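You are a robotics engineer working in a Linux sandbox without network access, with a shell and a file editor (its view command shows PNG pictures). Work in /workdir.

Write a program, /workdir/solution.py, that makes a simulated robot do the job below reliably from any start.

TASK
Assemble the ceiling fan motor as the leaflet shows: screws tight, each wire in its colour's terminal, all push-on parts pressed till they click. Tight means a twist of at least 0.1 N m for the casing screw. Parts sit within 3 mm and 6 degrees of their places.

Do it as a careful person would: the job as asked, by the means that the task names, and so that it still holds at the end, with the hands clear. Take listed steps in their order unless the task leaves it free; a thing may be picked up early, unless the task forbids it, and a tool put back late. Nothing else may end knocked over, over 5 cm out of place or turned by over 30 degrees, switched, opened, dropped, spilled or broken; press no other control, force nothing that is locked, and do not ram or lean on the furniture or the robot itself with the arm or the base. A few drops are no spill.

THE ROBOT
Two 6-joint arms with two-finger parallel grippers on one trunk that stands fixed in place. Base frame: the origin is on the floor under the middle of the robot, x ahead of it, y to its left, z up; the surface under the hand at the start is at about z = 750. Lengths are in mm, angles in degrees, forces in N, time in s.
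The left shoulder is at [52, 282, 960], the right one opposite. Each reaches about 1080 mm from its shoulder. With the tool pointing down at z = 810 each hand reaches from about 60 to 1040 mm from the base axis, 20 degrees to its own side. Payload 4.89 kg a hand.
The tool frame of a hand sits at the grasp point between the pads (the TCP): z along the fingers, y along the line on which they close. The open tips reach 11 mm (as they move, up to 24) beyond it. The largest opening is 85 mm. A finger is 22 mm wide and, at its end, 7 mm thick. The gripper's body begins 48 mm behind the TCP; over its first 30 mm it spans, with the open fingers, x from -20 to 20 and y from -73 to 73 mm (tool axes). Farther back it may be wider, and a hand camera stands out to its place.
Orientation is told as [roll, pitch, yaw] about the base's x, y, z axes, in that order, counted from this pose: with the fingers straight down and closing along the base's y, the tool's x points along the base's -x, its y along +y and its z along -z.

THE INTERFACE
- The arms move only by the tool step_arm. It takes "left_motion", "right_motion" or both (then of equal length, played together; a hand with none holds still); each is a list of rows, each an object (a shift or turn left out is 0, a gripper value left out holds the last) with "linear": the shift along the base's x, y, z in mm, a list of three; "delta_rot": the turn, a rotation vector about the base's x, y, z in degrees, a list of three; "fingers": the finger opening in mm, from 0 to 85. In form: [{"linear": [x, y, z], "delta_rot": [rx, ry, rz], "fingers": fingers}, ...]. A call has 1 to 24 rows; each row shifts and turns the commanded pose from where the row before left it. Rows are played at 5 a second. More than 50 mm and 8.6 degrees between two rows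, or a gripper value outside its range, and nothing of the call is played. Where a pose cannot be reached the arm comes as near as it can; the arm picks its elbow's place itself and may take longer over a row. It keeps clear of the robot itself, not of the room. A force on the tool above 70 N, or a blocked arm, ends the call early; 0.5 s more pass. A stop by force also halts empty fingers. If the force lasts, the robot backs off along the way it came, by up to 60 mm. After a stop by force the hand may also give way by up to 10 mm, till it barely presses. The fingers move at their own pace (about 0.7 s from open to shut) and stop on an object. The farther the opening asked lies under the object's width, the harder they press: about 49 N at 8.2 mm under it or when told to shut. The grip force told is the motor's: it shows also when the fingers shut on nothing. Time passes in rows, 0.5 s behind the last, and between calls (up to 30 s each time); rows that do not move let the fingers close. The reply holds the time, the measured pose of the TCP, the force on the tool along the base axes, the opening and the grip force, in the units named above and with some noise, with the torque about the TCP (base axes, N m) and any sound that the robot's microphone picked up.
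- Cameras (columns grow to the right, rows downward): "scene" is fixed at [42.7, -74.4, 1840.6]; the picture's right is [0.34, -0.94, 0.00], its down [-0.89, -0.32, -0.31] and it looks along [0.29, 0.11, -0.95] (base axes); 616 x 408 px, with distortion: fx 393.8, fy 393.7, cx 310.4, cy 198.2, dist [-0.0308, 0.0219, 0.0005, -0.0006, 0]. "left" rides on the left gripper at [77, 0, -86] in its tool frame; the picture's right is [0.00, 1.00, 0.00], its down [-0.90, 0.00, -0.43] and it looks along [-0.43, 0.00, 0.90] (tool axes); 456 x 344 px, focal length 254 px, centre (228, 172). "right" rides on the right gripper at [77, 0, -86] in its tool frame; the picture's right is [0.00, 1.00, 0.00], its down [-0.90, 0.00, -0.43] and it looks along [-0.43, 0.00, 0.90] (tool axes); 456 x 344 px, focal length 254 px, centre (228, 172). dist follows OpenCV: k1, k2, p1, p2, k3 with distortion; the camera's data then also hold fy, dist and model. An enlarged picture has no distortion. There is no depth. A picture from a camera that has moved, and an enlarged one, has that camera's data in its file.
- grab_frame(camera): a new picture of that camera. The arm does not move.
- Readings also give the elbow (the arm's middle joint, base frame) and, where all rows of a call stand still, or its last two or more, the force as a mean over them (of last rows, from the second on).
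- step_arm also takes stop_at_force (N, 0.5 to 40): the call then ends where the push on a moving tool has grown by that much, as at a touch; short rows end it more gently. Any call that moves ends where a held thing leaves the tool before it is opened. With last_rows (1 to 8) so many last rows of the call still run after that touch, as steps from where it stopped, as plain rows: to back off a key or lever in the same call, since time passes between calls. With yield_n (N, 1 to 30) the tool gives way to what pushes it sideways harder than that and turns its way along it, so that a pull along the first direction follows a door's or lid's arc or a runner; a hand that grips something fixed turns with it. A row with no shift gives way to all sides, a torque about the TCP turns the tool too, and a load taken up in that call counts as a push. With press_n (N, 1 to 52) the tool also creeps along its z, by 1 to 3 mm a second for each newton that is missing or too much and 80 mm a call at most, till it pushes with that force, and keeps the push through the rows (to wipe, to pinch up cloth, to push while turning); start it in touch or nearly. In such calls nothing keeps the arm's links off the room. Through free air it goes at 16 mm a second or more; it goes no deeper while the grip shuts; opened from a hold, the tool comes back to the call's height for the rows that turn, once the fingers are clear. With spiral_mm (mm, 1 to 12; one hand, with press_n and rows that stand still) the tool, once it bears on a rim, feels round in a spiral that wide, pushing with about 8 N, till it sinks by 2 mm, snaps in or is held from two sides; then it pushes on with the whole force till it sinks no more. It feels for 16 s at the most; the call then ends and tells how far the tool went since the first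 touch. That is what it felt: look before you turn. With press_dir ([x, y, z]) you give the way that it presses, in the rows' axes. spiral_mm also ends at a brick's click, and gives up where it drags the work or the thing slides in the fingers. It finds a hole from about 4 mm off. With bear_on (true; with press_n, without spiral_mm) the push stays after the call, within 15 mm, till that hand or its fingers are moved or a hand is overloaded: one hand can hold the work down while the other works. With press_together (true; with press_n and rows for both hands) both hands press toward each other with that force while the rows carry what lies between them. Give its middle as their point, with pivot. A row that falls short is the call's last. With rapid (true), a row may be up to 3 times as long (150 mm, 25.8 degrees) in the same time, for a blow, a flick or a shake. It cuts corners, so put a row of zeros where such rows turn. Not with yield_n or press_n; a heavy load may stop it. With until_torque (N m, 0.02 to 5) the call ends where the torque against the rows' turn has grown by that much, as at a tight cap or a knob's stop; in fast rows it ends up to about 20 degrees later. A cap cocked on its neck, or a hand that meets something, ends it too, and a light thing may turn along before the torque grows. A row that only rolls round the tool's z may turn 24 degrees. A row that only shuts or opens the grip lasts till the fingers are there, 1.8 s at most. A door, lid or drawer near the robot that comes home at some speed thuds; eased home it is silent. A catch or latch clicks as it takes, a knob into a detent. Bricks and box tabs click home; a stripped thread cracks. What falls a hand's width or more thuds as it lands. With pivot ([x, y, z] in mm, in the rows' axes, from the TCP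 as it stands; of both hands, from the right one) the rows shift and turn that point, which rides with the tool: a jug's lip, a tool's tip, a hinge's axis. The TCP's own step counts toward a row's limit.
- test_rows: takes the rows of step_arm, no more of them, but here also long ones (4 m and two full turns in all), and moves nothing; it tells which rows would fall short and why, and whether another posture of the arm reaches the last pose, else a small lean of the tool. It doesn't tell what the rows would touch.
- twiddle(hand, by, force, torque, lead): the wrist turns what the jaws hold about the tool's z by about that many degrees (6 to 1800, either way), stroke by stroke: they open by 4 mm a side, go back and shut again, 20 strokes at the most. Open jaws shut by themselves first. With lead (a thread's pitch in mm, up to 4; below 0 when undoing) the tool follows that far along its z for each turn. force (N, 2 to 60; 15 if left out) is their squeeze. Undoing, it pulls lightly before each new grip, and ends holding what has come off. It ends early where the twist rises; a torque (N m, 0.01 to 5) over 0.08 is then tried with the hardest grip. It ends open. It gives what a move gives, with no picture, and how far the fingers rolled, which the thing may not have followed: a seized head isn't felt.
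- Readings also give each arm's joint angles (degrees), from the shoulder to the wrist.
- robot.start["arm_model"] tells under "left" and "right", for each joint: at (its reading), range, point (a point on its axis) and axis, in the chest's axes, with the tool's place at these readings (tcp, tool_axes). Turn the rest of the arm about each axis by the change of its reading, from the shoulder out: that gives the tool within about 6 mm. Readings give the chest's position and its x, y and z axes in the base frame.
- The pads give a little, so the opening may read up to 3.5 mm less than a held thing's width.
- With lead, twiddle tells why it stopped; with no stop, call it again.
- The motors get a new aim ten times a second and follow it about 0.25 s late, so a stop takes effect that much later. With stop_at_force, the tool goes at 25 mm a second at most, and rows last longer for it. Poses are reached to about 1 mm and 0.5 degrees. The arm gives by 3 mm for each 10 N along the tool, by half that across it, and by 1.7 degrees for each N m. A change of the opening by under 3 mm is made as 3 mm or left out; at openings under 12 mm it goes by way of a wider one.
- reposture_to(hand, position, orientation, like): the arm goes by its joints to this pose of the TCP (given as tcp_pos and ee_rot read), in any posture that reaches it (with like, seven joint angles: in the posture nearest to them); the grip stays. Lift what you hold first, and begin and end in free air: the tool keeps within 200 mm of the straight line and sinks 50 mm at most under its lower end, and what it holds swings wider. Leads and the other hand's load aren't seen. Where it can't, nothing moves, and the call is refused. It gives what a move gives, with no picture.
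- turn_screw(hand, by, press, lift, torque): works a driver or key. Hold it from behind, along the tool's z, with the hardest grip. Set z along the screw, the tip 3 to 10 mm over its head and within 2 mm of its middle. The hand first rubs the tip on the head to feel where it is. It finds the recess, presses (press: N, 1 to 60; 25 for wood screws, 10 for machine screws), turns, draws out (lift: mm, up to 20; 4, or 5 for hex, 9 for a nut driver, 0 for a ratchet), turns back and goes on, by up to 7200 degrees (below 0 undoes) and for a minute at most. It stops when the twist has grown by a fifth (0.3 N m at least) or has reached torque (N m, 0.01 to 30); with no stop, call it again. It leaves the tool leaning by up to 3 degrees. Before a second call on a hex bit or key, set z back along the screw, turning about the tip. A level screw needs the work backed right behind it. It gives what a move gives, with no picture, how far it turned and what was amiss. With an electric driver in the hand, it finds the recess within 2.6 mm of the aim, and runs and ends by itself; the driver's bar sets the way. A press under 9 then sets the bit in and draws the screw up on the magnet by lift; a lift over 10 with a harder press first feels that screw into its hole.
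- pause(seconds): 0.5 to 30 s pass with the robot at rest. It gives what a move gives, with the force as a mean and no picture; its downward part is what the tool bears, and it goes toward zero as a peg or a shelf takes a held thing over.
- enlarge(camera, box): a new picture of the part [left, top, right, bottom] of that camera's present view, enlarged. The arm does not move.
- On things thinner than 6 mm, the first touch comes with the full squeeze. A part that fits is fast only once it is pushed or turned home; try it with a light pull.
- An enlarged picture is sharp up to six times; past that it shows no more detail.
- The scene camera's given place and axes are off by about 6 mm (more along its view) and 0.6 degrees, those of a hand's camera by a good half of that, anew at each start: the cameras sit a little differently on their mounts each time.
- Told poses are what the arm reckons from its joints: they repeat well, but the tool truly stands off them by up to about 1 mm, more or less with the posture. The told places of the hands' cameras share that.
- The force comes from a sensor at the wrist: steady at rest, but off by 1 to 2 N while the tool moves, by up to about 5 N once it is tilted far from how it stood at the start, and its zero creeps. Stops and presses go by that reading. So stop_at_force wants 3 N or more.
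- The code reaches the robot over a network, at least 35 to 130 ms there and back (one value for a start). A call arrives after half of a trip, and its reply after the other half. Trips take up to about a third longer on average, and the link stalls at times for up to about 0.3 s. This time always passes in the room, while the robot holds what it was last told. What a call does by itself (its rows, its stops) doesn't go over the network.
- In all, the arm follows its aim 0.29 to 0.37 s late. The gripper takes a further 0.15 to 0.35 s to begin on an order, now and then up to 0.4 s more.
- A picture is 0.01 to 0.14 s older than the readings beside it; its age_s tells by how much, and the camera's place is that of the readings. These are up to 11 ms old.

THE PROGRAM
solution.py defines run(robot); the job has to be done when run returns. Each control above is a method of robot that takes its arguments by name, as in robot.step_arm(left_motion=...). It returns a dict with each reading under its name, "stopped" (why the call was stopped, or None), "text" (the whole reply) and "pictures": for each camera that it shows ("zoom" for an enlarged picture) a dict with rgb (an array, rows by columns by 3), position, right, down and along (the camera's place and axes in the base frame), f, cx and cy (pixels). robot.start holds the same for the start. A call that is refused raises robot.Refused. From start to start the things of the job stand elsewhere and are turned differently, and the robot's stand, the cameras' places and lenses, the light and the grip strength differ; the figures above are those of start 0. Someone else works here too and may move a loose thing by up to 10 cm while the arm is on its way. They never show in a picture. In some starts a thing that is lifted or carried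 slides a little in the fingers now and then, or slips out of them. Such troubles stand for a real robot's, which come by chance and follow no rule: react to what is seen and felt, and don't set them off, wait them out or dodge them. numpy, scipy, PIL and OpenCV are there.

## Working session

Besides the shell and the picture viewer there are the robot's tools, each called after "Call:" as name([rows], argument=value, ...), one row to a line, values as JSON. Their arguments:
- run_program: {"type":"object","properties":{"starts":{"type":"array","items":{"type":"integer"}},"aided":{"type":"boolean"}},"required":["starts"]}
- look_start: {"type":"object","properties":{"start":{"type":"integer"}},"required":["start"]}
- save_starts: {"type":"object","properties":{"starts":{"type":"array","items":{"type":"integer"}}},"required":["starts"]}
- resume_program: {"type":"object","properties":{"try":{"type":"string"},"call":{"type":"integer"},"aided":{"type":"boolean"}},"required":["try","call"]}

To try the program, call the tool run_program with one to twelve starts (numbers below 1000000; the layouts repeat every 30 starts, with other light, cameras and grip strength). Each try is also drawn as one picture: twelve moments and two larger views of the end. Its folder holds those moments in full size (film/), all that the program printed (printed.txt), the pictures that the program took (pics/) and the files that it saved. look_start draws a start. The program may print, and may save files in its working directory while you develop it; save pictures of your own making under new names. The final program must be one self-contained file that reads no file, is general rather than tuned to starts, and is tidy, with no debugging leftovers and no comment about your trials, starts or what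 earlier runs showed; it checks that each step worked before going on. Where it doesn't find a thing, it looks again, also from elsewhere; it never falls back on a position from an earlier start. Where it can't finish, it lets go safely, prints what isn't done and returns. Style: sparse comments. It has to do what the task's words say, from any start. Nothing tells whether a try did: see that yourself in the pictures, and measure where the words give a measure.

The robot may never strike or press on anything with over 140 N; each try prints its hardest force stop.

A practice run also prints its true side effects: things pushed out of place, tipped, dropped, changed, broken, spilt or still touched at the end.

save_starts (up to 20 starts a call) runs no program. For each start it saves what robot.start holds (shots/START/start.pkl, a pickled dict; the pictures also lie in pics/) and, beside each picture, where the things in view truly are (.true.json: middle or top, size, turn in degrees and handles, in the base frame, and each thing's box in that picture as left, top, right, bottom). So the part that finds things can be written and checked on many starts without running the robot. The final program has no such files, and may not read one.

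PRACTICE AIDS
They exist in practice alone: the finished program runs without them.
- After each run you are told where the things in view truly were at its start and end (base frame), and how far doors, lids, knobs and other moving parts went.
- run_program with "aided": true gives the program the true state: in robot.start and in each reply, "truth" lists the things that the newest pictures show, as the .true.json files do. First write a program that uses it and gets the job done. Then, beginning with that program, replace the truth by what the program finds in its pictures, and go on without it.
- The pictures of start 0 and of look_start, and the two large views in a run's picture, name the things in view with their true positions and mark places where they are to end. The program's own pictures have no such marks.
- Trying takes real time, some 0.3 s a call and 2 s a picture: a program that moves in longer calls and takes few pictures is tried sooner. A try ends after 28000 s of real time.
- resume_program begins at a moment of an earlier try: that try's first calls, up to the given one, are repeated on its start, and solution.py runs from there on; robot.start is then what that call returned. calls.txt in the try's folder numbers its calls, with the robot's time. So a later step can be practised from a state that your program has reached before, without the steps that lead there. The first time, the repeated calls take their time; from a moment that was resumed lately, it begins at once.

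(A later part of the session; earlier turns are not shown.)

```bash
cd /workdir; cat dev/parts.py dev/arm.py
```

```text
@dataclass(eq=False)
class Part:
    """A thing's looks and measures in its own axes: z up as it is fitted, from -foot to top."""

    name: str
    shape: Callable
    radius: float
    top: float = 0.0
    foot: float = 0.0
    colour: str = None
    flesh: np.ndarray = None  # points that show the colour
    texture: Callable = None  # a shape of edges whose direction alone is sure
    period: float = 0.0  # the turn after which it looks the same; 0 if it is round
    rests: tuple = ()  # the ways it may lie: tilt, and height of its origin
    width: float = 0.0  # between the pads
    depth: float = 0.0  # of the finger tips below its top
    aside: float = 0.0  # of its axis from the pads' middle, along the tool's x
    waist: tuple = ()  # where along it the pads go when it lies, and its width there

    @property
    def extent(self):
        return max(self.radius, self.top, self.foot)

    def turns(self, tilt, grain):
        lever = self.radius if self.period else max(self.top, self.foot, self.radius) * np.sin(np.radians(tilt))
        period = self.period if self.period and not tilt else 360
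        return np.linspace(0, period, max(1, int(np.radians(period) * lever / (2.6 * grain))), endpoint=False)


TABLE_DROP, TABLE_FRONT = 12.0, -235.0
BOLT_CIRCLE = 87.0
CUP_AT = vec(0, 34, 0)
TERMINAL_AT = {"red": vec(-16, -30, 0), "blue": vec(0, -30, 0), "black": vec(16, -30, 0)}
SLOTS = thrice(rim(3.7, 0, 12, (0, 180), (BOLT_CIRCLE, 2.5)), rim(3.7, 0, 12, (180, 360), (BOLT_CIRCLE, -2.5)))
SHAFT = turned((6.35, 97.8), (7.95, 95.8), (7.95, 3.3), (12.25, 3.3), (12.25, 0), step=2)


def thread(eye):
    return np.vstack([rim(2.85, z, 3, (bearing(eye) - 45, bearing(eye) + 45)) for z in range(-9, 4)])


SHAFT_TOP = Part("shaft", turned((6.35, 0), (7.95, -2), (7.95, -14), step=0.7), 8, foot=14)
SCREW_HOLE = Part("screw hole", rims((2.65, 0)), 2.7)
SEAT = Part("bearing seat", rims((19.0, 0), (17.1, 0)), 19)
LOWER_CASING = Part(
    "lower casing", joined(rims((95.65, 19), (75.2, 3), (64.6, -1)), SEAT.shape,
                           thrice(rim(7, 19, 20, at=(BOLT_CIRCLE, 0)), rim(2.65, 19, 12, at=(BOLT_CIRCLE, 0)))),
    96, top=19, foot=11, period=120)
RED_BEARING = Part("red bearing", rims((15.55, 0), (13.47, 0), (8.68, 0), (6.6, 0), (5.9, -0.75)), 16, foot=10,
                   colour="red", flesh=rim(11, 0, 12), width=32, depth=5)
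BLUE_BEARING = Part("blue bearing", rims((17.05, 0), (15, 0), (11.07, 0), (9, 0), (8.3, -0.8)), 17.5, foot=11,
                    colour="blue", flesh=rim(13, 0, 12), width=35, depth=5)
ROTOR = Part("rotor", rims((72.15, 0), (64.6, 0), (74.35, -4), (62.4, -3.5)), 74.4, foot=20.5,
             colour="grey", flesh=rim(68.5, 0, 24), width=12.4, depth=16)
STATOR = Part("stator", joined(rims((61.1, 0), (55.9, 1), (44.2, 1)), SHAFT), 61, top=97.8, foot=23.2,
              colour="copper", flesh=rim(50, 1, 40), rests=((10.5, 21),), width=16, depth=45)
SPACER = Part("spacer", joined(turned((11.4, 8.5), (11.4, -8.5)), lambda eye: rim(9.03, np.sign(eye[2]) * 8.5)), 11.4,
              top=8.5, foot=8.5, colour="brass", flesh=rim(10.2, 7, 12), rests=((90, 11.4),), width=22.8, depth=5,
              waist=(-10.5, 22.8))
UPPER_CASING = Part(
    "upper casing", joined(rims((101.25, 0), (56.9, 25.9), (21.82, 38.5), (18.13, 39.15), (9.04, 32.3)), SLOTS),
    101.3, top=39.2, foot=4.3, colour="black", flesh=rim(45, 28, 24), period=120, width=43.5, depth=8)
SCREW = Part("screw", turned((3.6, 10.3), (5.46, 8.5), (5.46, 5.3), (2.85, 5.3), (2.85, -9.3), (2, -10.4), step=0.6),
             5.5, top=10.3, foot=10.4, colour="grey", flesh=line([0, 0, -8], [0, 0, 9], 8), rests=((80, 0), (55, 4), (30, 4)),
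             texture=thread, width=11, depth=5.5, aside=-4, waist=(-9.5, 5.7))
COLLAR = Part("stop collar", rims((13, -0.6), (8.95, 0), (8.27, -1.2)), 13, foot=10,
              colour="grey", flesh=rim(11, 0, 12), width=25.5, depth=8)
HOLDER = Part(
    "terminal holder", fixed(rim(11.8, 0, 40), rim(8.07, 0, 30), *[rim(r, -0.2, 50, at=CUP_AT) for r in (16.55, 15.1)],
                             *[rim(r, 0, int(4 * r), at=at) for at in TERMINAL_AT.values() for r in (6.63, 3.23)]),
    51, foot=18, colour="blue", flesh=rim(4.5, 0, 8, at=TERMINAL_AT["blue"]), period=360, width=23.5, depth=13)
CAPACITOR = Part("capacitor", turned((13.55, 23), (13.55, -21.1), (11.45, -23), step=1.5), 13.6, top=23, foot=23,
                 colour="grey", flesh=line([0, 0, -20], [0, 0, 20], 8), rests=((90, 13.5),), width=27, depth=17,
                 waist=(-9, 27))
WIRES = {
    colour: Part(f"{colour} wire", turned((1.4, 38.7), (1.4, 0), (2.83, 0), (3.6, -0.6), (3.6, -18), step=0.8), 3.6,
                 top=38.7, foot=28, colour=colour, flesh=line([0, 0, -14], [0, 0, 6], 8), rests=((90, 3.6),),
                 width=7.3, depth=49, waist=(-24, 7.3))
    for colour in TERMINAL_AT}
CAP = Part("rubber cap", turned((10, 0), (11.95, -2.2), (12, -17)), 12, foot=17,
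           colour="black", flesh=rim(10, -3, 12), rests=((90, 12),), width=24, depth=7, waist=(-21, 24))
DRIVER = Part(
    "screwdriver", turned((6, 102), (12.2, 98.5), (15.6, 92), (15.8, 89), (15.8, 44), (14, 34), (12.2, 24.5), (12.6, 10),
                          (12.1, 3), (7, 0), (2.6, 0), (2.6, -86.5), (2.6, -98), (0.8, -102), step=2, bands=(89, 24.5, -86.5)),
    16, top=102, foot=102, colour="red", flesh=line([0, 0, 4], [0, 0, 20], 6), rests=((85.5, 11),), width=31.5,
    depth=48, waist=(16, 24.8))

# The most distinctive first: each one found rules out its place for the rest.
PARTS = [BLUE_BEARING, RED_BEARING, HOLDER, UPPER_CASING, STATOR, DRIVER, ROTOR, COLLAR, CAPACITOR, SPACER, CAP,
         *WIRES.values(), SCREW]


def postures(part):
    return ((0, part.foot), *part.rests)


def outline(part, pose):
    """Upright cylinders that hold the part: top middle and radius."""
    if part is STATOR:
        return [(pose.point(0, 0, 8), 63), (pose.point(0, 0, 50), 10), (pose.point(0, 0, part.top), 10)]
    if part is UPPER_CASING:
        return [(pose.at, 102), (pose.point(0, 0, 27), 79), (pose.point(0, 0, part.top), 22)]
    if part is HOLDER:
        return [(pose.at, 13), (pose.point(*CUP_AT), 17), *[(pose.point(*at), 10) for at in TERMINAL_AT.values()]]
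    if pose.tilt < 20:
        return [(pose.point(0, 0, part.top), part.radius)]
    heights = np.linspace(-part.foot, part.top, int((part.top + part.foot) / max(part.radius, 6)) + 2)
    sizes = np.where((heights < -5) & (part is DRIVER), 5, part.radius)
    inward = np.clip(heights, 0.5 * sizes - part.foot, part.top - 0.5 * sizes)
    return [(pose.point(0, 0, z) + size * UP, size) for z, size in zip(inward, sizes)]


def open_ground(view, board, cylinders):
    """Where the view shows the table or the board rather than one of the cylinders."""
    def paint(points, value):
        cv2.fillConvexPoly(mask, cv2.convexHull(np.clip(view.project(points), -5e3, 5e3).astype(np.int32)), value)

    mask = np.zeros(view.rgb.shape[:2], np.float32)
    below = board.local(view.eye)
    paint([board.point(np.clip(below[0] + x, TABLE_FRONT + 4, 260), np.clip(below[1] + y, -580, 580), -TABLE_DROP)
           for x in (-300, 300) for y in (-400, 400)], 1.0)
    for top, radius in cylinders:
        if flat(top - view.eye) < 500:
            paint(np.vstack([rim(radius + 2, z, 16, at=top)[:, :3] for z in (board.at[2], top[2])]), 0.0)
    return mask


def spot(part, views, board, cylinders):
    """Places in far views that look like the part, the likeliest first."""
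    grain = max(0.9, part.extent / 30)
    knots = []
    for view in views:
        scale = view.f / (view.eye[2] - board.at[2])
        window = (int(2 * min(part.extent, 3 * part.radius) * scale) + 1,) * 2
        ground = open_ground(view, board, cylinders)
        a, b = [wave * ground for wave in edge_field(view.blurred(0.5 * grain * scale))]
        roundness = cv2.blur(np.hypot(a, b), window) - np.hypot(cv2.blur(a, window), cv2.blur(b, window))
        interest = roundness * np.minimum(cv2.blur(view.mask(part.colour) * ground, window), 0.15) * ground
        for _ in range(12):
            _, value, _, pixel = cv2.minMaxLoc(interest)
            cv2.circle(interest, pixel, int(0.7 * window[0]), 0.0, -1)
            knots.append((value, view, pixel))
    found = []
    for value, view, pixel in sorted(knots, key=lambda knot: -knot[0])[:36 if part.colour == "grey" else 12]:
        for tilt, height in postures(part) if value > 0 else ():
            guess = Pose(view.on_level(pixel, board.at[2] + height), turn_y(tilt))
            found.append(search(part, guess, view, 0.8 * part.extent + 3, grain, turns=part.turns(tilt, grain)))
    places = []
    for pose, score in sorted(found, key=lambda entry: -entry[1]):
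        if score > 0.2 and board.local(pose.at)[0] > TABLE_FRONT + 2 and all(flat(pose.at - other.at) > 0.7 * part.extent + 8 for other, _ in places):
            places.append((pose, score))
    return places


def pin_down(part, guess, views, radius=5.0, play=2.0):
    """The part's pose from two views and a guess that is good to radius (mm) and play (degrees); and the fit's quality."""
    normal, moment = np.zeros((3, 3)), np.zeros(3)
    for view in views:
        sight = unit(search(part, guess, view, radius, 0.3 + part.extent / 110)[0].at - view.eye)
        across = np.eye(3) - np.outer(sight, sight)
        normal, moment = normal + across, moment + across @ view.eye
    crossing = np.linalg.solve(normal + 1e-3 * np.eye(3), moment + 1e-3 * guess.at)
    spin = play if part.period or guess.tilt > 5 else 0.01
    reaches = np.array([2.0, 1.2, 0.7, 0.5]) * (0.6 + part.extent / 70)
    return fit_pose(part.shape, Pose(crossing, guess.axes), views, (2, 2, 3, play, play, spin), reaches)


def likeness(part, pose, views):
    return float(np.mean([search(part, pose, view, 0, 0.3 + part.extent / 110)[1] for view in views]))


def identify(part, views, near, level, radius):
    """The part's pose in two close views, whichever way it lies on about that level; and how well it matches."""
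    grain = 0.35 + part.extent / 70
    sight = unit(near - views[0].eye)
    guesses = []
    for tilt, height in postures(part):
        plane = Pose(near + sight * (level + height - near[2]) / sight[2])
        sheets = [Sheet(view, part, plane, radius + 6, grain) for view in views]
        for angle in np.arange(0, 120, 1.5) if part.period == 120 else part.turns(tilt, grain):
            pose = Pose(plane.at, turn_z(angle) @ turn_y(tilt))
            hits = [sheet.best(pose, radius + 6 * i) for i, sheet in enumerate(sheets)]
            guesses.append((hits[0][1] + hits[1][1], hits[0][0]))
    fits = []
    for _, pose in sorted(guesses, key=lambda guess: -guess[0])[:6]:
        for reach in (12, 2):
            pose, _ = pin_down(part, pose, views, reach, 8 if pose.tilt > 5 else 2)
        fits.append((pose, likeness(part, pose, views)))
    return max(fits, key=lambda fit: fit[1])


CAMERA_AT = vec(77, 0, -86)
CAMERA_LEAN = 25.55
CAMERA_AXES = np.array([[0, 1, 0], turn_y(-CAMERA_LEAN) @ [-1, 0, 0], turn_y(-CAMERA_LEAN) @ [0, 0, 1]]).T


class Trouble(Exception):
    """A step did not work out and may be tried again."""


class Stuck(Exception):
    """The job cannot go on."""


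def tool(yaw=0.0, lean=0.0):
    """Tool axes; with lean > 0 the fingers point forward (along yaw) and the camera's side is low."""
    return turn_z(yaw) @ turn_y(-lean) @ DOWNWARD


def swing_and_yaw(axes):
    swing = turn_onto(-UP, axes[:, 2])
    return rotvec(swing), bearing(-(swing.T @ axes)[:, 0])


def between(a, b, t):
    """A tool pose on the way from a to b; the wrist unwinds rather than taking the short way round."""
    (swing0, yaw0), (swing1, yaw1) = swing_and_yaw(a.axes), swing_and_yaw(b.axes)
    return Pose(a.at + t * (b.at - a.at), turn(swing0 + t * (swing1 - swing0)) @ tool(yaw0 + t * (yaw1 - yaw0)))


def stages(a, b, pace):
    """Tool poses after a up to b, at most pace (mm) and one row's turn apart."""
    marks = [between(a, b, t).axes for t in np.linspace(0, 1, 5)]
    angle = 4 * max(np.linalg.norm(rotvec(q @ p.T)) for p, q in zip(marks, marks[1:]))
    count = int(np.ceil(max(np.linalg.norm(b.at - a.at) / pace, angle / 8.0) - 1e-3))
    return [between(a, b, (i + 1) / count) for i in range(count)]


def rows_through(poses):
    return [{"linear": (b.at - a.at).tolist(), "delta_rot": rotvec(b.axes @ a.axes.T).tolist()}
            for a, b in zip(poses, poses[1:])]


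def tip_reach(opening):
    """How far the finger tips reach beyond the TCP."""
    return float(np.interp(opening, [0, 10, 22, 32, 42, 60, 72, 85], [24.1, 24.4, 24.1, 23.4, 22.4, 19.1, 15.8, 11]))


class Link:
    """The robot and its latest reply."""

    def __init__(self, robot):
        self.robot, self.reply = robot, robot.start
        self.clicks = 0

    def call(self, name, **arguments):
        self.reply = getattr(self.robot, name)(**arguments)
        self.clicks += any(f"heard: {sound}" in self.reply["text"] for sound in ("snap", "click"))
        return self.reply


class Arm:
    def __init__(self, link, side):
        self.link, self.side = link, side
        self.sign = 1 if side == "left" else -1
        self.base = vec(60, 420 * self.sign, 0)
        self.mount, self.offset = np.zeros(6), np.zeros(3)
        self.load, self.held_width = None, 0.0

    def reading(self, name):
        return self.link.reply[f"{self.side}_{name}"]

    @property
    def pose(self):
        turned = Rotation.from_euler("xyz", self.reading("ee_rot"), degrees=True).as_matrix()
        return Pose(self.reading("tcp_pos") + self.offset, turned @ DOWNWARD)

    @property
    def yaw(self):
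        return swing_and_yaw(self.pose.axes)[1]

    @property
    def opening(self):
        return float(self.reading("opening"))

    def play(self, rows, **options):
        return self.link.call("step_arm", **{f"{self.side}_motion": rows}, **options)

    def move(self, *goals, pace=45.0, fingers=None, rest=0, **options):
        """Moves through the goals; tells whether no call was stopped."""
        poses = [self.pose]
        for goal in goals:
            poses += stages(poses[-1], goal, pace)
        rows = rows_through(poses) + [{} for _ in range(rest)] or [{}]
        if fingers is not None:
            rows[0]["fingers"] = float(fingers)
        return not any(self.play(rows[i:i + 24], **options)["stopped"] for i in range(0, len(rows), 24))

    def shift(self, by, **options):
        return self.move(self.pose.shifted(by), **options)

    def settle(self, goal):
        for _ in range(2):
            if np.linalg.norm(self.pose.at - goal.at) > 0.45 or np.linalg.norm(rotvec(goal.axes @ self.pose.axes.T)) > 0.3:
                self.move(goal, pace=15, rest=1)

    def reaches(self, *goals):
        poses = [self.pose]
        for goal in goals:
            poses += [between(poses[-1], goal, 0.5), goal]
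        return "short" not in self.link.robot.test_rows(**{f"{self.side}_motion": rows_through(poses)})["text"]

    def roll(self, degrees):
        count = int(np.ceil(abs(degrees) / 23))
        self.play([{"delta_rot": [0.0, 0.0, degrees / count]}] * count + [{}] * 2)

    def grip(self, opening):
        self.play([{"fingers": float(opening)}])

    def touch(self, goal, force=5.0, pace=2.0):
        """Moves toward the goal until something is felt; tells whether it was."""
        return not self.move(goal, pace=pace, stop_at_force=force)

    def press(self, force, rows=4, **options):
        return self.play([{}] * rows, press_n=force, **options)

    def picture(self):
        return View(self.link.robot.grab_frame(camera=self.side)["pictures"][self.side], self.mount, self.offset)

    def enlarged(self, middle, half_height):
        half = vec(456 / 344, 1) * np.clip(half_height, 24, 171)
        middle = np.clip(middle, half, vec(456, 344) - half)
        box = [float(v) for v in (*(middle - half), *(middle + half))]
        return View(self.link.robot.enlarge(camera=self.side, box=box)["pictures"]["zoom"], self.mount, self.offset)

    def close_up(self, point, height):
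        """An enlarged picture that covers height (mm) around the point."""
        local = turn(self.mount[3:]).T @ (CAMERA_AXES.T @ (self.pose.local(point) - CAMERA_AT) - self.mount[:3])
        distance = np.linalg.norm(local)
        return self.enlarged(vec(228, 172) + 253.5 * local[:2] / local[2], 127 * height * distance ** 0.5 / local[2] ** 1.5)


def viewpoint(point, distance, yaw=0.0, lean=0.0, slant=CAMERA_LEAN):
    """The tool pose that shows the point from that distance, slant degrees off the tool's axis."""
    axes = tool(yaw, lean)
    return Pose(point - axes @ (CAMERA_AT + distance * turn_y(-slant) @ UP), axes)
```

```bash
cd /workdir; cat dev/setup.py dev/bench.py
```

```text
def find_casing(arm):
    """Roughly where the bearing seat of the lower casing is."""
    for x, y in ((470, 50), (470, 250), (470, -150), (620, 50), (340, 50)):
        arm.move(viewpoint(vec(x, y, 773), 430, lean=-15, slant=15), fingers=85, rest=1)
        seat, score = search(LOWER_CASING, Pose([x, y, 773]), arm.picture(), 260, 2.0, depths=(-30, -15, 0, 15, 30))
        if score > 0.35:
            return seat.at
    raise Stuck("the lower casing is not to be seen")


def calibrate(arm, seat):
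    """Finds the camera's true mount from views of the bearing seat; returns the seat as this arm reckons it."""
    sightings = []

    def sight():
        view = arm.close_up(seat, 70)
        found, _ = search(SEAT, Pose(seat), view, 16, 0.35, depths=np.arange(-12, 13, 3.0))
        found, share = fit_pose(SEAT.shape, found, [view], (3, 3, 6, 0.3, 0.3, 0.3), (0.7, 0.5, 0.4))
        if share > 0.6:
            sightings.append((view.told, (found.at - view.eye) @ view.axes))

    def residuals(x):
        out = [x[3:6] / 3.5, x[6:] / 0.35]
        for (eye, axes), seen in sightings:
            miss = turn(x[6:]).T @ (axes.T @ (x[:3] - eye) - x[3:6]) - seen
            along = miss @ unit(seen)
            out += [(miss - along * unit(seen)) / 0.15, [along / 1.5]]
        return np.concatenate(out)

    for height in (65, 80, 50):
        arm.move(Pose(seat + 200 * UP, tool()), Pose(seat + height * UP, tool()), fingers=85, rest=2)
        sight()
        for degrees in (110, -220):
            arm.roll(degrees)
            sight()
        arm.roll(110)
        for goal in (viewpoint(seat, 190, lean=28), viewpoint(seat, 300, slant=2), viewpoint(seat, 190, lean=-28, slant=5),
                     Pose(seat + [20, 80 * arm.sign, 80], tool())):
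            arm.move(goal, rest=2)
            sight()
        if len(sightings) >= 6:
            solved = least_squares(residuals, np.append(seat, np.zeros(6)), loss="soft_l1", f_scale=1.5, x_scale=1.0)
            if np.percentile(np.abs(solved.fun[6:]), 83) < 3:
                arm.mount = solved.x[3:]
                return solved.x[:3]
    raise Stuck(f"the {arm.side} camera's views of the bearing seat disagree")


# The job board in its own axes (origin under the casing's middle): its edges and what stands up from it.
BOARD_LOW, BOARD_HIGH = vec(-205, -440), vec(165, 440)
SEAT_HEIGHT = 11.0
WALL_Y = 612.0
NEST = [
    (vec(0, 0, 31), 96),
    *[(106 * heading(angle) + step * heading(angle + 90) + 14 * UP, 9) for angle in (60, 180, 300) for step in (-11, 0, 11)],
]
FIXTURES = NEST + [
    (vec(-110, -205, 14), 25),
    *[(vec(-160, y, 9), 8) for y in (5, 45, 85)],
    *[(vec(-150, y, 14), 8) for y in (150, 275, 345)],
    *[(vec(x, -330, 14), 8) for x in (10, -35, -80)],
    *[(vec(290, y, 255), 70) for y in range(-200, 201, 100)],
]


@dataclass(eq=False)
class Thing:
    part: Part
    pose: Pose

    @property
    def middle(self):
        return self.pose.point(0, 0, (self.part.top - self.part.foot) / 2)

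    def skin(self):
        part = self.part
        rings = [rim(radius, z, int(radius / 3) + 4) for radius in np.arange(part.radius, 0, -25)
                 for z in np.linspace(-part.foot, part.top, int((part.top + part.foot) / 25) + 2)]
        return self.pose.edges(np.vstack(rings))[:, :3]


def gripper_skin(opening):
    """Points on the outside of a gripper and its camera, in tool axes."""
    tip, gap = tip_reach(opening), opening / 2
    half = [(x, gap + out, tip - back) for x in (-11, -5.5, 0, 5.5, 11) for out, back in ((0, 0), (7, 0), (9, 18), (15, 37))]
    half += [(x, y, z) for x in (-20, 0, 20) for y, z in ((gap + 28, tip - 52), (73, -48), (48, -48), (24, -48), (0, -48))]
    half += [(x, y, z) for x, z in ((-40, -70), (55, -68), (78, -68), (100, -68), (100, -110)) for y in (0, 25)]
    return np.vstack([half, np.array(half) * [1, -1, 1]])


def behind_fingers(points, opening):
    """Which points (tool axes) the fingers hide from the hand's camera."""
    hidden = np.zeros(len(points), bool)
    for face in (-11, 11):
        share = (CAMERA_AT[0] - face) / np.maximum(CAMERA_AT[0] - points[:, :1], CAMERA_AT[0] - face)
        _, y, z = (CAMERA_AT + share * (points - CAMERA_AT)).T
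        back, out = tip_reach(opening) - z, np.abs(y) - opening / 2
        hidden |= (points[:, 0] < 11) & (back > -1) & (out > -0.7) & (out < 9 + back)
    return hidden


def gripped_pose(thing, view, opening):
    """A held thing's pose in the tool, where it may have slid or swung between the pads; and the fit's quality."""
    part = thing.part
    pads = Pose((tip_reach(opening) - min(part.depth, 24) / 2) * UP)
    inner = pads.inverse() @ thing.pose

    def shape(eye):
        edges = inner.edges(part.shape(inner.local(eye)))
        points = edges[:, :3] + pads.at
        return edges[~behind_fingers(points, opening) & view.inside(view.project(points))]

    spread = vec(1.0, 0.8, 1.5, 1.5 if part.depth < 10 or part is ROTOR else 0.5, 2.0, 1.5 if part.period else 0.2)
    reaches = np.array([1.2, 0.8, 0.5]) * (0.6 + part.extent / 70)
    fits = [fit_pose(shape, pads, [view], 0.5 * spread, reaches, start)
            for start in likely_changes(shape, pads, view, spread, 0.3 + part.extent / 150)]
    pose, share = max(fits, key=lambda fit: fit[1])
    return pose @ inner, share


def placed(points, pose):
    return points @ pose.axes.T + pose.at


class Bench:
    """What is known to stand on the table."""

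    def __init__(self, casing):
        self.board = Pose(casing.at - SEAT_HEIGHT * UP, turn_z(wrap(casing.yaw, 120)))
        self.things = []

    def cylinders(self, but=None, fixtures=FIXTURES):
        standing = [(self.board.point(*top), radius) for top, radius in fixtures]
        return standing + [piece for thing in self.things if thing is not but for piece in outline(thing.part, thing.pose)]

    def gaps(self, points, but):
        tops, radii = map(np.array, zip(*self.cylinders(but)))
        return np.linalg.norm(points[:, None, :2] - tops[:, :2], axis=2) - radii, tops[:, 2]

    def off_board(self, points):
        local = placed(np.atleast_2d(points), self.board.inverse())[:, :2]
        return np.maximum(BOARD_LOW - local, local - BOARD_HIGH).max(1)

    def ground(self, points):
        return self.board.at[2] - TABLE_DROP * (self.off_board(points).min() > 0)

    def room(self, points, but=None):
        """How far the points are from all else that stands about."""
        gaps, tops = self.gaps(points, but)
        sunk = points[:, 2] < self.board.at[2]
        return min(np.maximum(gaps, points[:, 2:] - tops).min(), self.off_board(points)[sunk].min(initial=99))

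    def rise(self, points, margin, unseen):
        """How far the points must rise to pass over everything, and over unseen things that tall."""
        gaps, tops = self.gaps(points, None)
        floor = np.maximum(np.where(gaps < 18, tops, 0).max(1), self.board.at[2] + unseen)
        return max(0.0, (floor + margin - points[:, 2]).max())

    def free_spot(self, side, need=60.0):
        """A bare place on the board that both arms reach."""
        spots = [self.board.point(x, y, 0) for x in range(-100, 101, 20) for y in range(-300, 301, 20)]
        room = self.gaps(np.array(spots), None)[0].min(1)
        wish = self.board.point(50, 210 * side, 0)
        return max(zip(spots, room), key=lambda entry: min(entry[1], need) - 0.03 * flat(entry[0] - wish))[0]

    def clears_wall(self, arm, hand):
        """The wrist stands out to the left of the hand, toward the wall."""
        reach = hand.at - arm.base
        slew = np.radians(bearing(reach)) + np.arcsin(min(1.0, 127 / flat(reach)))
        wrist = -100 * np.sin(slew) + 195 * np.cos(slew) + 45 * abs(np.sin(slew))
        return self.board.local(hand.at)[1] + max(wrist * (arm.sign > 0), 105) < WALL_Y - 10


@dataclass
class Grasp:
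    hand: Pose
    width: float
    opening: float
    cost: float = 0.0
    final: bool = True  # whether the thing can be fitted or handed on from this grasp


def top_grip(thing, axes):
    part = thing.part
    return Pose(thing.pose.point(0, 0, part.top - part.depth + tip_reach(part.width)) - part.aside * axes[:, 0], axes)


def upright_grasps(thing):
    part, pose = thing.part, thing.pose
    if part is HOLDER:
        yaws = wrap(pose.yaw + vec(-90, 90))
    else:
        yaws = np.arange(-165, 166, 15)
    lean = turn_onto(UP, pose.axis) if pose.tilt > 3 else np.eye(3)
    for yaw in yaws:
        for side in (-1, 1) if part is ROTOR else (0,):
            hand = top_grip(thing, lean @ tool(yaw)).shifted(side * 68.6 * heading(yaw + 90))
            swing = 200 * abs(lean[:, 2] @ heading(yaw))  # a leaning thing swings unless the pads close along its lean
            for play in (14, 8):
                yield Grasp(hand, part.width, part.width + play, 14 - play + swing)


def lying_grasps(thing, bench):
    """From above, across the thing and clear of its top end; failing that, any grasp that gets it into the open."""
    part, pose = thing.part, thing.pose
    along = bearing(pose.axis)
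    options = [(pose.point(0, 0, part.waist[0]), 0, 0, part.waist[1], True)] if pose.tilt > 65 else []
    if part is not DRIVER:
        thick = pose.point(0, 0, 7 if part is SCREW else 0)
        options += [(thick, skew, shift, 2 * part.radius, False) for skew in (-25, -12, 0, 12, 25) for shift in (-7, -3, 0, 3, 7)]
        if pose.tilt > 65:
            options += [(thing.middle, 90, shift, part.top + part.foot, False) for shift in (-8, -6, -3, 0, 3, 6, 8)]
    for point, skew, shift, width, final in options:
        for yaw in wrap(along + skew + vec(0, 180)):
            for play in (12, 6):
                hand = Pose(point + shift * heading(yaw), tool(yaw))
                opening = max(width + play, 12.5)
                tips = placed(gripper_skin(opening), hand)
                ground = bench.ground(tips[tips[:, 2] < tips[:, 2].min() + 1])
                lowest = max(ground + 0.8, point[2] - 0.7 * part.radius - 4)
                if lowest < max(point[2], thing.middle[2]) - 1.5:
                    hand.at[2] = lowest + tip_reach(width)
                    cost = 12 - play + (0 if final else 100 + 0.2 * abs(wrap(skew, 90)) + abs(shift) + 5 * (skew == 90))
                    yield Grasp(hand, width, opening, cost, final)


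def grasps(thing, bench):
    """The grasps that leave room for the gripper, the best first."""
    roomy = []
    for grasp in upright_grasps(thing) if thing.pose.tilt < 20 else lying_grasps(thing, bench):
        room, yaw = bench.room(placed(gripper_skin(grasp.opening), grasp.hand), thing), swing_and_yaw(grasp.hand.axes)[1]
        if room > 0.8 and abs(yaw) <= 171:
            grasp.cost += 3 * max(0, 9 - room) + abs(yaw) / 30
            roomy.append(grasp)
    return sorted(roomy, key=lambda grasp: grasp.cost)
```

```bash
cd /workdir; cat dev/work.py
```

```text
class Worker:
    """Finds, fetches and carries the things on the bench."""

    def __init__(self, robot):
        self.link = Link(robot)
        self.left, self.right = self.arms = Arm(self.link, "left"), Arm(self.link, "right")
        self.bench = self.casing = None
        self.leads = {part: [] for part in PARTS}

    def other(self, arm):
        return self.right if arm is self.left else self.left

    def settle_in(self):
        self.park(self.right)
        seat = calibrate(self.left, find_casing(self.left))
        views = self.views_over(self.left, seat)
        self.park(self.left)
        self.right.offset = seat - calibrate(self.right, seat)
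        views += self.views_over(self.right, seat)
        close = []
        for slant in (12, 30):
            self.right.move(viewpoint(seat, 290, slant=slant), rest=2)
            close.append(self.right.close_up(seat, 235))
        self.casing, score = identify(LOWER_CASING, close, seat, seat[2] - SEAT_HEIGHT, 5)
        note("casing", self.casing, score, seat, self.right.offset)
        self.bench = Bench(self.casing)
        self.take_stock(PARTS, views)

    def aloft(self, arm):
        """The hand's pose raised over all on the bench, and out from the robot."""
        x, y, z = arm.pose.at
        return [arm.pose.shifted(np.clip(930 - z, 0, 130) * UP), Pose([max(x, 420), y, max(z, 1040)], arm.pose.axes)]

    def park(self, arm):
        rest = Pose([430, 360 * arm.sign, 1440], tool())
        if np.linalg.norm(arm.pose.at - rest.at) > 25:
            arm.move(*self.aloft(arm), rest)

    def overview(self, arm, point):
        arm.move(*self.aloft(arm), viewpoint(point, 380, lean=-14, slant=14), fingers=85, rest=1)
        return [arm.picture()] + [arm.enlarged(vec(column, 114), 92) for column in (114, 342)]

    def views_over(self, arm, centre, shift=(0, 0)):
        return [view for x in (55, -150)
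                for view in self.overview(arm, centre + [x + shift[0], 220 * arm.sign + shift[1], -SEAT_HEIGHT])]

    def take_stock(self, parts, views):
        for part in parts:
            sharp = [view for view in views if part.extent > 45 or view.f > 300]
            places = spot(part, sharp, self.bench.board, self.bench.cylinders(fixtures=NEST))
            note("spot", part.name, [(self.bench.board.local(p.at)[:2].round(), round(s, 2)) for p, s in places[:5 if part is SCREW else 2]])
            things = [Thing(part, pose) for pose, _ in places[:6 if part is SCREW else 3]]
            self.leads[part] = things + self.leads[part]
            self.bench.things += [thing for thing, (_, score) in zip(things, places[:3 if part is SCREW else 1]) if score > 0.3]

    def skin(self, arm, opening):
        return np.vstack([gripper_skin(opening)] + ([arm.load.skin()] if arm.load else []))

    def travel(self, arm, goal, fingers=None, margin=15.0, rest=0):
        """Goes to the goal, or as low over it as is safe, keeping clear of all that stands on the way."""
        skin = np.vstack([self.skin(arm, opening) for opening in {arm.opening, fingers or arm.opening}])
        for _ in range(2):
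            path = [arm.pose, *stages(arm.pose, goal, 30)]
            heights = [pose.at[2] + self.bench.rise(placed(skin, pose), margin, 35 * (0 < i < len(path) - 1))
                       for i, pose in enumerate(path)]
            heights = np.minimum(np.maximum.accumulate(heights), np.maximum.accumulate(heights[::-1])[::-1])
            lifted = [Pose([*pose.at[:2], max(heights[max(i - 1, 0):i + 2])], pose.axes) for i, pose in enumerate(path)]
            if fingers is not None and lifted[0].at[2] > arm.pose.at[2] + 1:
                arm.move(lifted[0])
            end = Pose([*goal.at[:2], heights[-1]], goal.axes)
            if not arm.move(*lifted, end, fingers=fingers, rest=rest):
                self.check_load(arm)
                raise Trouble(f"the {arm.side} arm was stopped on its way")
            if np.linalg.norm(arm.pose.at - end.at) < 4:
                return
        raise Trouble(f"the {arm.side} arm fell short")

    def check_load(self, arm):
        if arm.load and arm.opening < 0.4 * arm.held_width:
            thing, arm.load = Thing(arm.load.part, arm.pose @ arm.load.pose), None
            self.doubt(thing)
            raise Trouble(f"the {thing.part.name} slipped out")

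    def doubt(self, thing):
        """Makes this the first place to look for the thing."""
        self.forget(thing)
        self.bench.things.append(thing)
        self.leads[thing.part].insert(0, thing)

    def forget(self, thing):
        self.bench.things = [other for other in self.bench.things if other is not thing]

    def can_do(self, arm, *hands):
        """Whether the arm gets to these poses from above, and up and away again."""
        away = Pose(self.casing.at + 200 * UP, tool())
        return (all(self.bench.clears_wall(arm, hand) for hand in hands)
                and arm.reaches(hands[0].shifted(30 * UP), *hands, hands[-1].shifted(70 * UP), away))

    def arms_for(self, point, first=None):
        first = first or (self.left if self.bench.board.local(point)[1] > 0 else self.right)
        for arm in (first, self.other(first)):
            if flat(point - arm.base) > 235 and not arm.load:
                self.park(self.other(arm))
                yield arm

    @staticmethod
    def viewpoints(point, size, yaw):
        return [viewpoint(point, max(175, 1.25 * size), yaw, slant=slant) for slant in ((3, 25) if size < 120 else (12, 30))]

    def two_views(self, point, size, first=None, yaws=(0, 45, -45, 90, -90, 135, -135, 165, -165)):
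        """An arm that can work at the point, and two close views of it."""
        for arm in self.arms_for(point, first):
            for yaw in yaws:
                goals, views = self.viewpoints(point, size, yaw), []
                if self.can_do(arm, *goals, Pose(point + 25 * UP, tool(yaw))):
                    for goal in goals:
                        self.travel(arm, goal, fingers=85, rest=2)
                        views.append(arm.close_up(point, size))
                    return arm, views
        return None, []

    def inspect(self, thing):
        """Looks closely at where the thing is thought to be; returns the arm that saw it there."""
        part, size = thing.part, 2.1 * thing.part.extent + 28
        arm, views = self.two_views(thing.middle, size)
        if arm:
            pose, score = identify(part, views, thing.pose.at, self.bench.ground(thing.middle), 12 + 0.1 * size)
            note("inspect", part.name, arm.side, pose, score, views=views, part=part)
            if score > 0.45:
                thing.pose = pose
                return arm
        return None

    def find(self, part):
        for shift in ((0, 0), (40, 50), (-30, -50), None):
            expected = bool(self.leads[part]) and self.leads[part][0] in self.bench.things
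            while self.leads[part]:
                thing = self.leads[part].pop(0)
                arm = self.inspect(thing)
                self.forget(thing)
                if arm:
                    self.bench.things.append(thing)
                    return arm, thing
                if expected:
                    expected = False
                    near = self.bench.board.point(*np.clip(self.bench.board.local(thing.middle)[:2], (-150, -270), (70, 270)), 0)
                    self.take_stock([part], self.overview(next(self.arms_for(near)), near))
            if shift:
                views = []
                for arm in self.arms:
                    self.park(self.other(arm))
                    views += self.views_over(arm, self.casing.at, shift)
                self.take_stock([part], views)
        raise Stuck(f"the {part.name} is not to be found")

    def choose(self, thing, looker):
        options = grasps(thing, self.bench)
        for final in (True, False):
            for arm in self.arms_for(thing.middle, looker):
                tried = []
                for grasp in options:
                    yaw = swing_and_yaw(grasp.hand.axes)[1]
                    if grasp.final == final and all(abs(yaw - other) > 20 for other in tried):
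                        if self.can_do(arm, grasp.hand):
                            return arm, grasp
                        tried.append(yaw)
        raise Trouble(f"there is no way to grip the {thing.part.name}")

    def close_on(self, arm, width):
        """Shuts the fingers; tells whether they hold something that wide."""
        arm.grip(0)
        arm.move(rest=1)
        arm.held_width = arm.opening
        return abs(arm.opening + 0.5 - width) < 2.5 + 0.08 * width

    def pick(self, arm, thing, grasp):
        name, hand = thing.part.name, grasp.hand
        note("pick", name, arm.side, hand, grasp.width, grasp.opening, grasp.cost)
        clear = 8 + max(top[2] for top, _ in outline(thing.part, thing.pose)) - hand.point(0, 0, 24.4)[2]
        hover = hand.shifted(-clear * hand.axis)
        self.travel(arm, hover, fingers=grasp.opening, margin=8)
        arm.settle(hover)
        if arm.touch(hand):
            if (hand.at - arm.pose.at) @ hand.axis > 2.5:
                arm.move(hover)
                raise Trouble(f"a finger met something beside the {name}")
            arm.shift(-0.8 * hand.axis)
        if not self.close_on(arm, grasp.width):
            arm.grip(grasp.opening)
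            arm.move(hover)
            raise Trouble(f"the fingers missed the {name}")
        self.forget(thing)
        arm.load = Thing(thing.part, arm.pose.inverse() @ thing.pose)
        arm.shift(25 * UP, pace=6)

    def fetch(self, part):
        """Returns the arm that now holds the part, and where the part lay."""
        for _ in range(3):
            looker, thing = self.find(part)
            try:
                arm, grasp = self.choose(thing, looker)
                self.pick(arm, thing, grasp)
            except Trouble:
                self.doubt(thing)
                raise
            self.check_load(arm)
            if grasp.final:
                return arm, thing.pose
            self.lay_down(arm)
        raise Trouble(f"the {part.name} offers no good grip")

    def release(self, arm, play=8.0):
        thing = Thing(arm.load.part, arm.pose @ arm.load.pose)
        arm.load = None
        arm.grip(min(85, max(12.5, arm.opening + play)))
        self.bench.things.append(thing)
        return thing

    def set_down(self, arm, hand):
        self.travel(arm, hand)
        if arm.touch(hand.shifted(-12 * UP)):
            arm.shift(0.6 * UP)
        self.check_load(arm)
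        thing = self.release(arm)
        self.doubt(thing)
        arm.shift((12 + thing.part.depth) * UP, pace=10)

    def lay_down(self, arm):
        """Puts the held thing on a bare place; if it lies, then across the board, ready for a hand-over."""
        place = self.bench.free_spot(arm.sign, arm.load.part.extent + 45)
        level = Pose(place, tool() @ arm.load.pose.axes)
        axes = tool(wrap(90 - bearing(level.axis), 180) if level.tilt > 20 else 0)
        hand = Pose(place - axes @ arm.load.middle, axes)
        hand.at[2] += place[2] - placed(self.skin(arm, arm.opening), hand)[:, 2].min()
        self.set_down(arm, hand)

    def look_in_hand(self, arm):
        """Corrects the held thing's pose in the tool from the hand's camera."""
        self.check_load(arm)
        part = arm.load.part
        view = arm.close_up(arm.pose.point(*arm.load.middle), 2.1 * part.extent + 15).rebase(arm.pose)
        pose, share = gripped_pose(arm.load, view, arm.opening)
        note("in hand", part.name, arm.load.pose, pose, share, views=[view], part=part)
        if share < 0.45:
            raise Trouble(f"the {part.name} sits badly in the fingers")
        arm.load.pose = pose

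    def present(self, arm, slope):
        """Holds the thing out over a bare place, its top end sloping up toward the other arm (or, with -1, this one)."""
        part, held = arm.load.part, arm.load.pose
        side = -slope * arm.sign
        place = self.bench.free_spot(-1 if part is not SCREW else arm.sign) + 140 * UP
        axes = turn([45 * side, 0, 0]) @ tool(-90 * side * np.sign(held.axis[0])) if slope > 0 else tool()
        axes = turn_onto(axes @ held.axis, [0, side, 1]) @ axes
        self.travel(arm, Pose(place - axes @ held.point(0, 0, part.top), axes), rest=1)
        self.look_in_hand(arm)
        return Thing(part, arm.pose @ arm.load.pose)

    def take_from(self, giver, hand, width, depth):
        """The other hand comes in along its axis to this pose and takes the held thing; returns that arm."""
        taker, part = self.other(giver), giver.load.part
        note("handover", giver.pose @ giver.load.pose, hand)
        near = hand.shifted(-(depth + 15) * hand.axis)
        taker.move(near.shifted(-135 * hand.axis), near, fingers=width + 12)
        taker.settle(near)
        met = not taker.touch(hand) and np.linalg.norm(taker.pose.at - hand.at) < 2.5
        if not (met and self.close_on(taker, width)):
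            taker.grip(width + 12)
            taker.shift(-(depth + 40) * hand.axis, pace=15)
            self.park(taker)
            raise Trouble(f"the {part.name} did not change hands")
        taker.load = Thing(part, taker.pose.inverse() @ giver.pose @ giver.load.pose)
        giver.load = None
        giver.grip(max(14, giver.opening + 12))
        giver.shift(-75 * giver.pose.axis, pace=15)
        self.park(giver)
        self.check_load(taker)
        return taker

    def hand_over(self, giver):
        """The other hand takes a thing that is held across by its top end; returns that arm."""
        thing = self.present(giver, 1)
        return self.take_from(giver, top_grip(thing, turn_onto(UP, thing.pose.axis) @ tool()), thing.part.width, thing.part.depth)

    def hand_back(self, giver, held):
        """Undoes a hand-over: the other hand takes the thing as it held it before; returns that arm."""
        thing = self.present(giver, -1)
        return self.take_from(giver, thing.pose @ held.inverse(), thing.part.waist[1] + 2, 2 * thing.part.radius)
```

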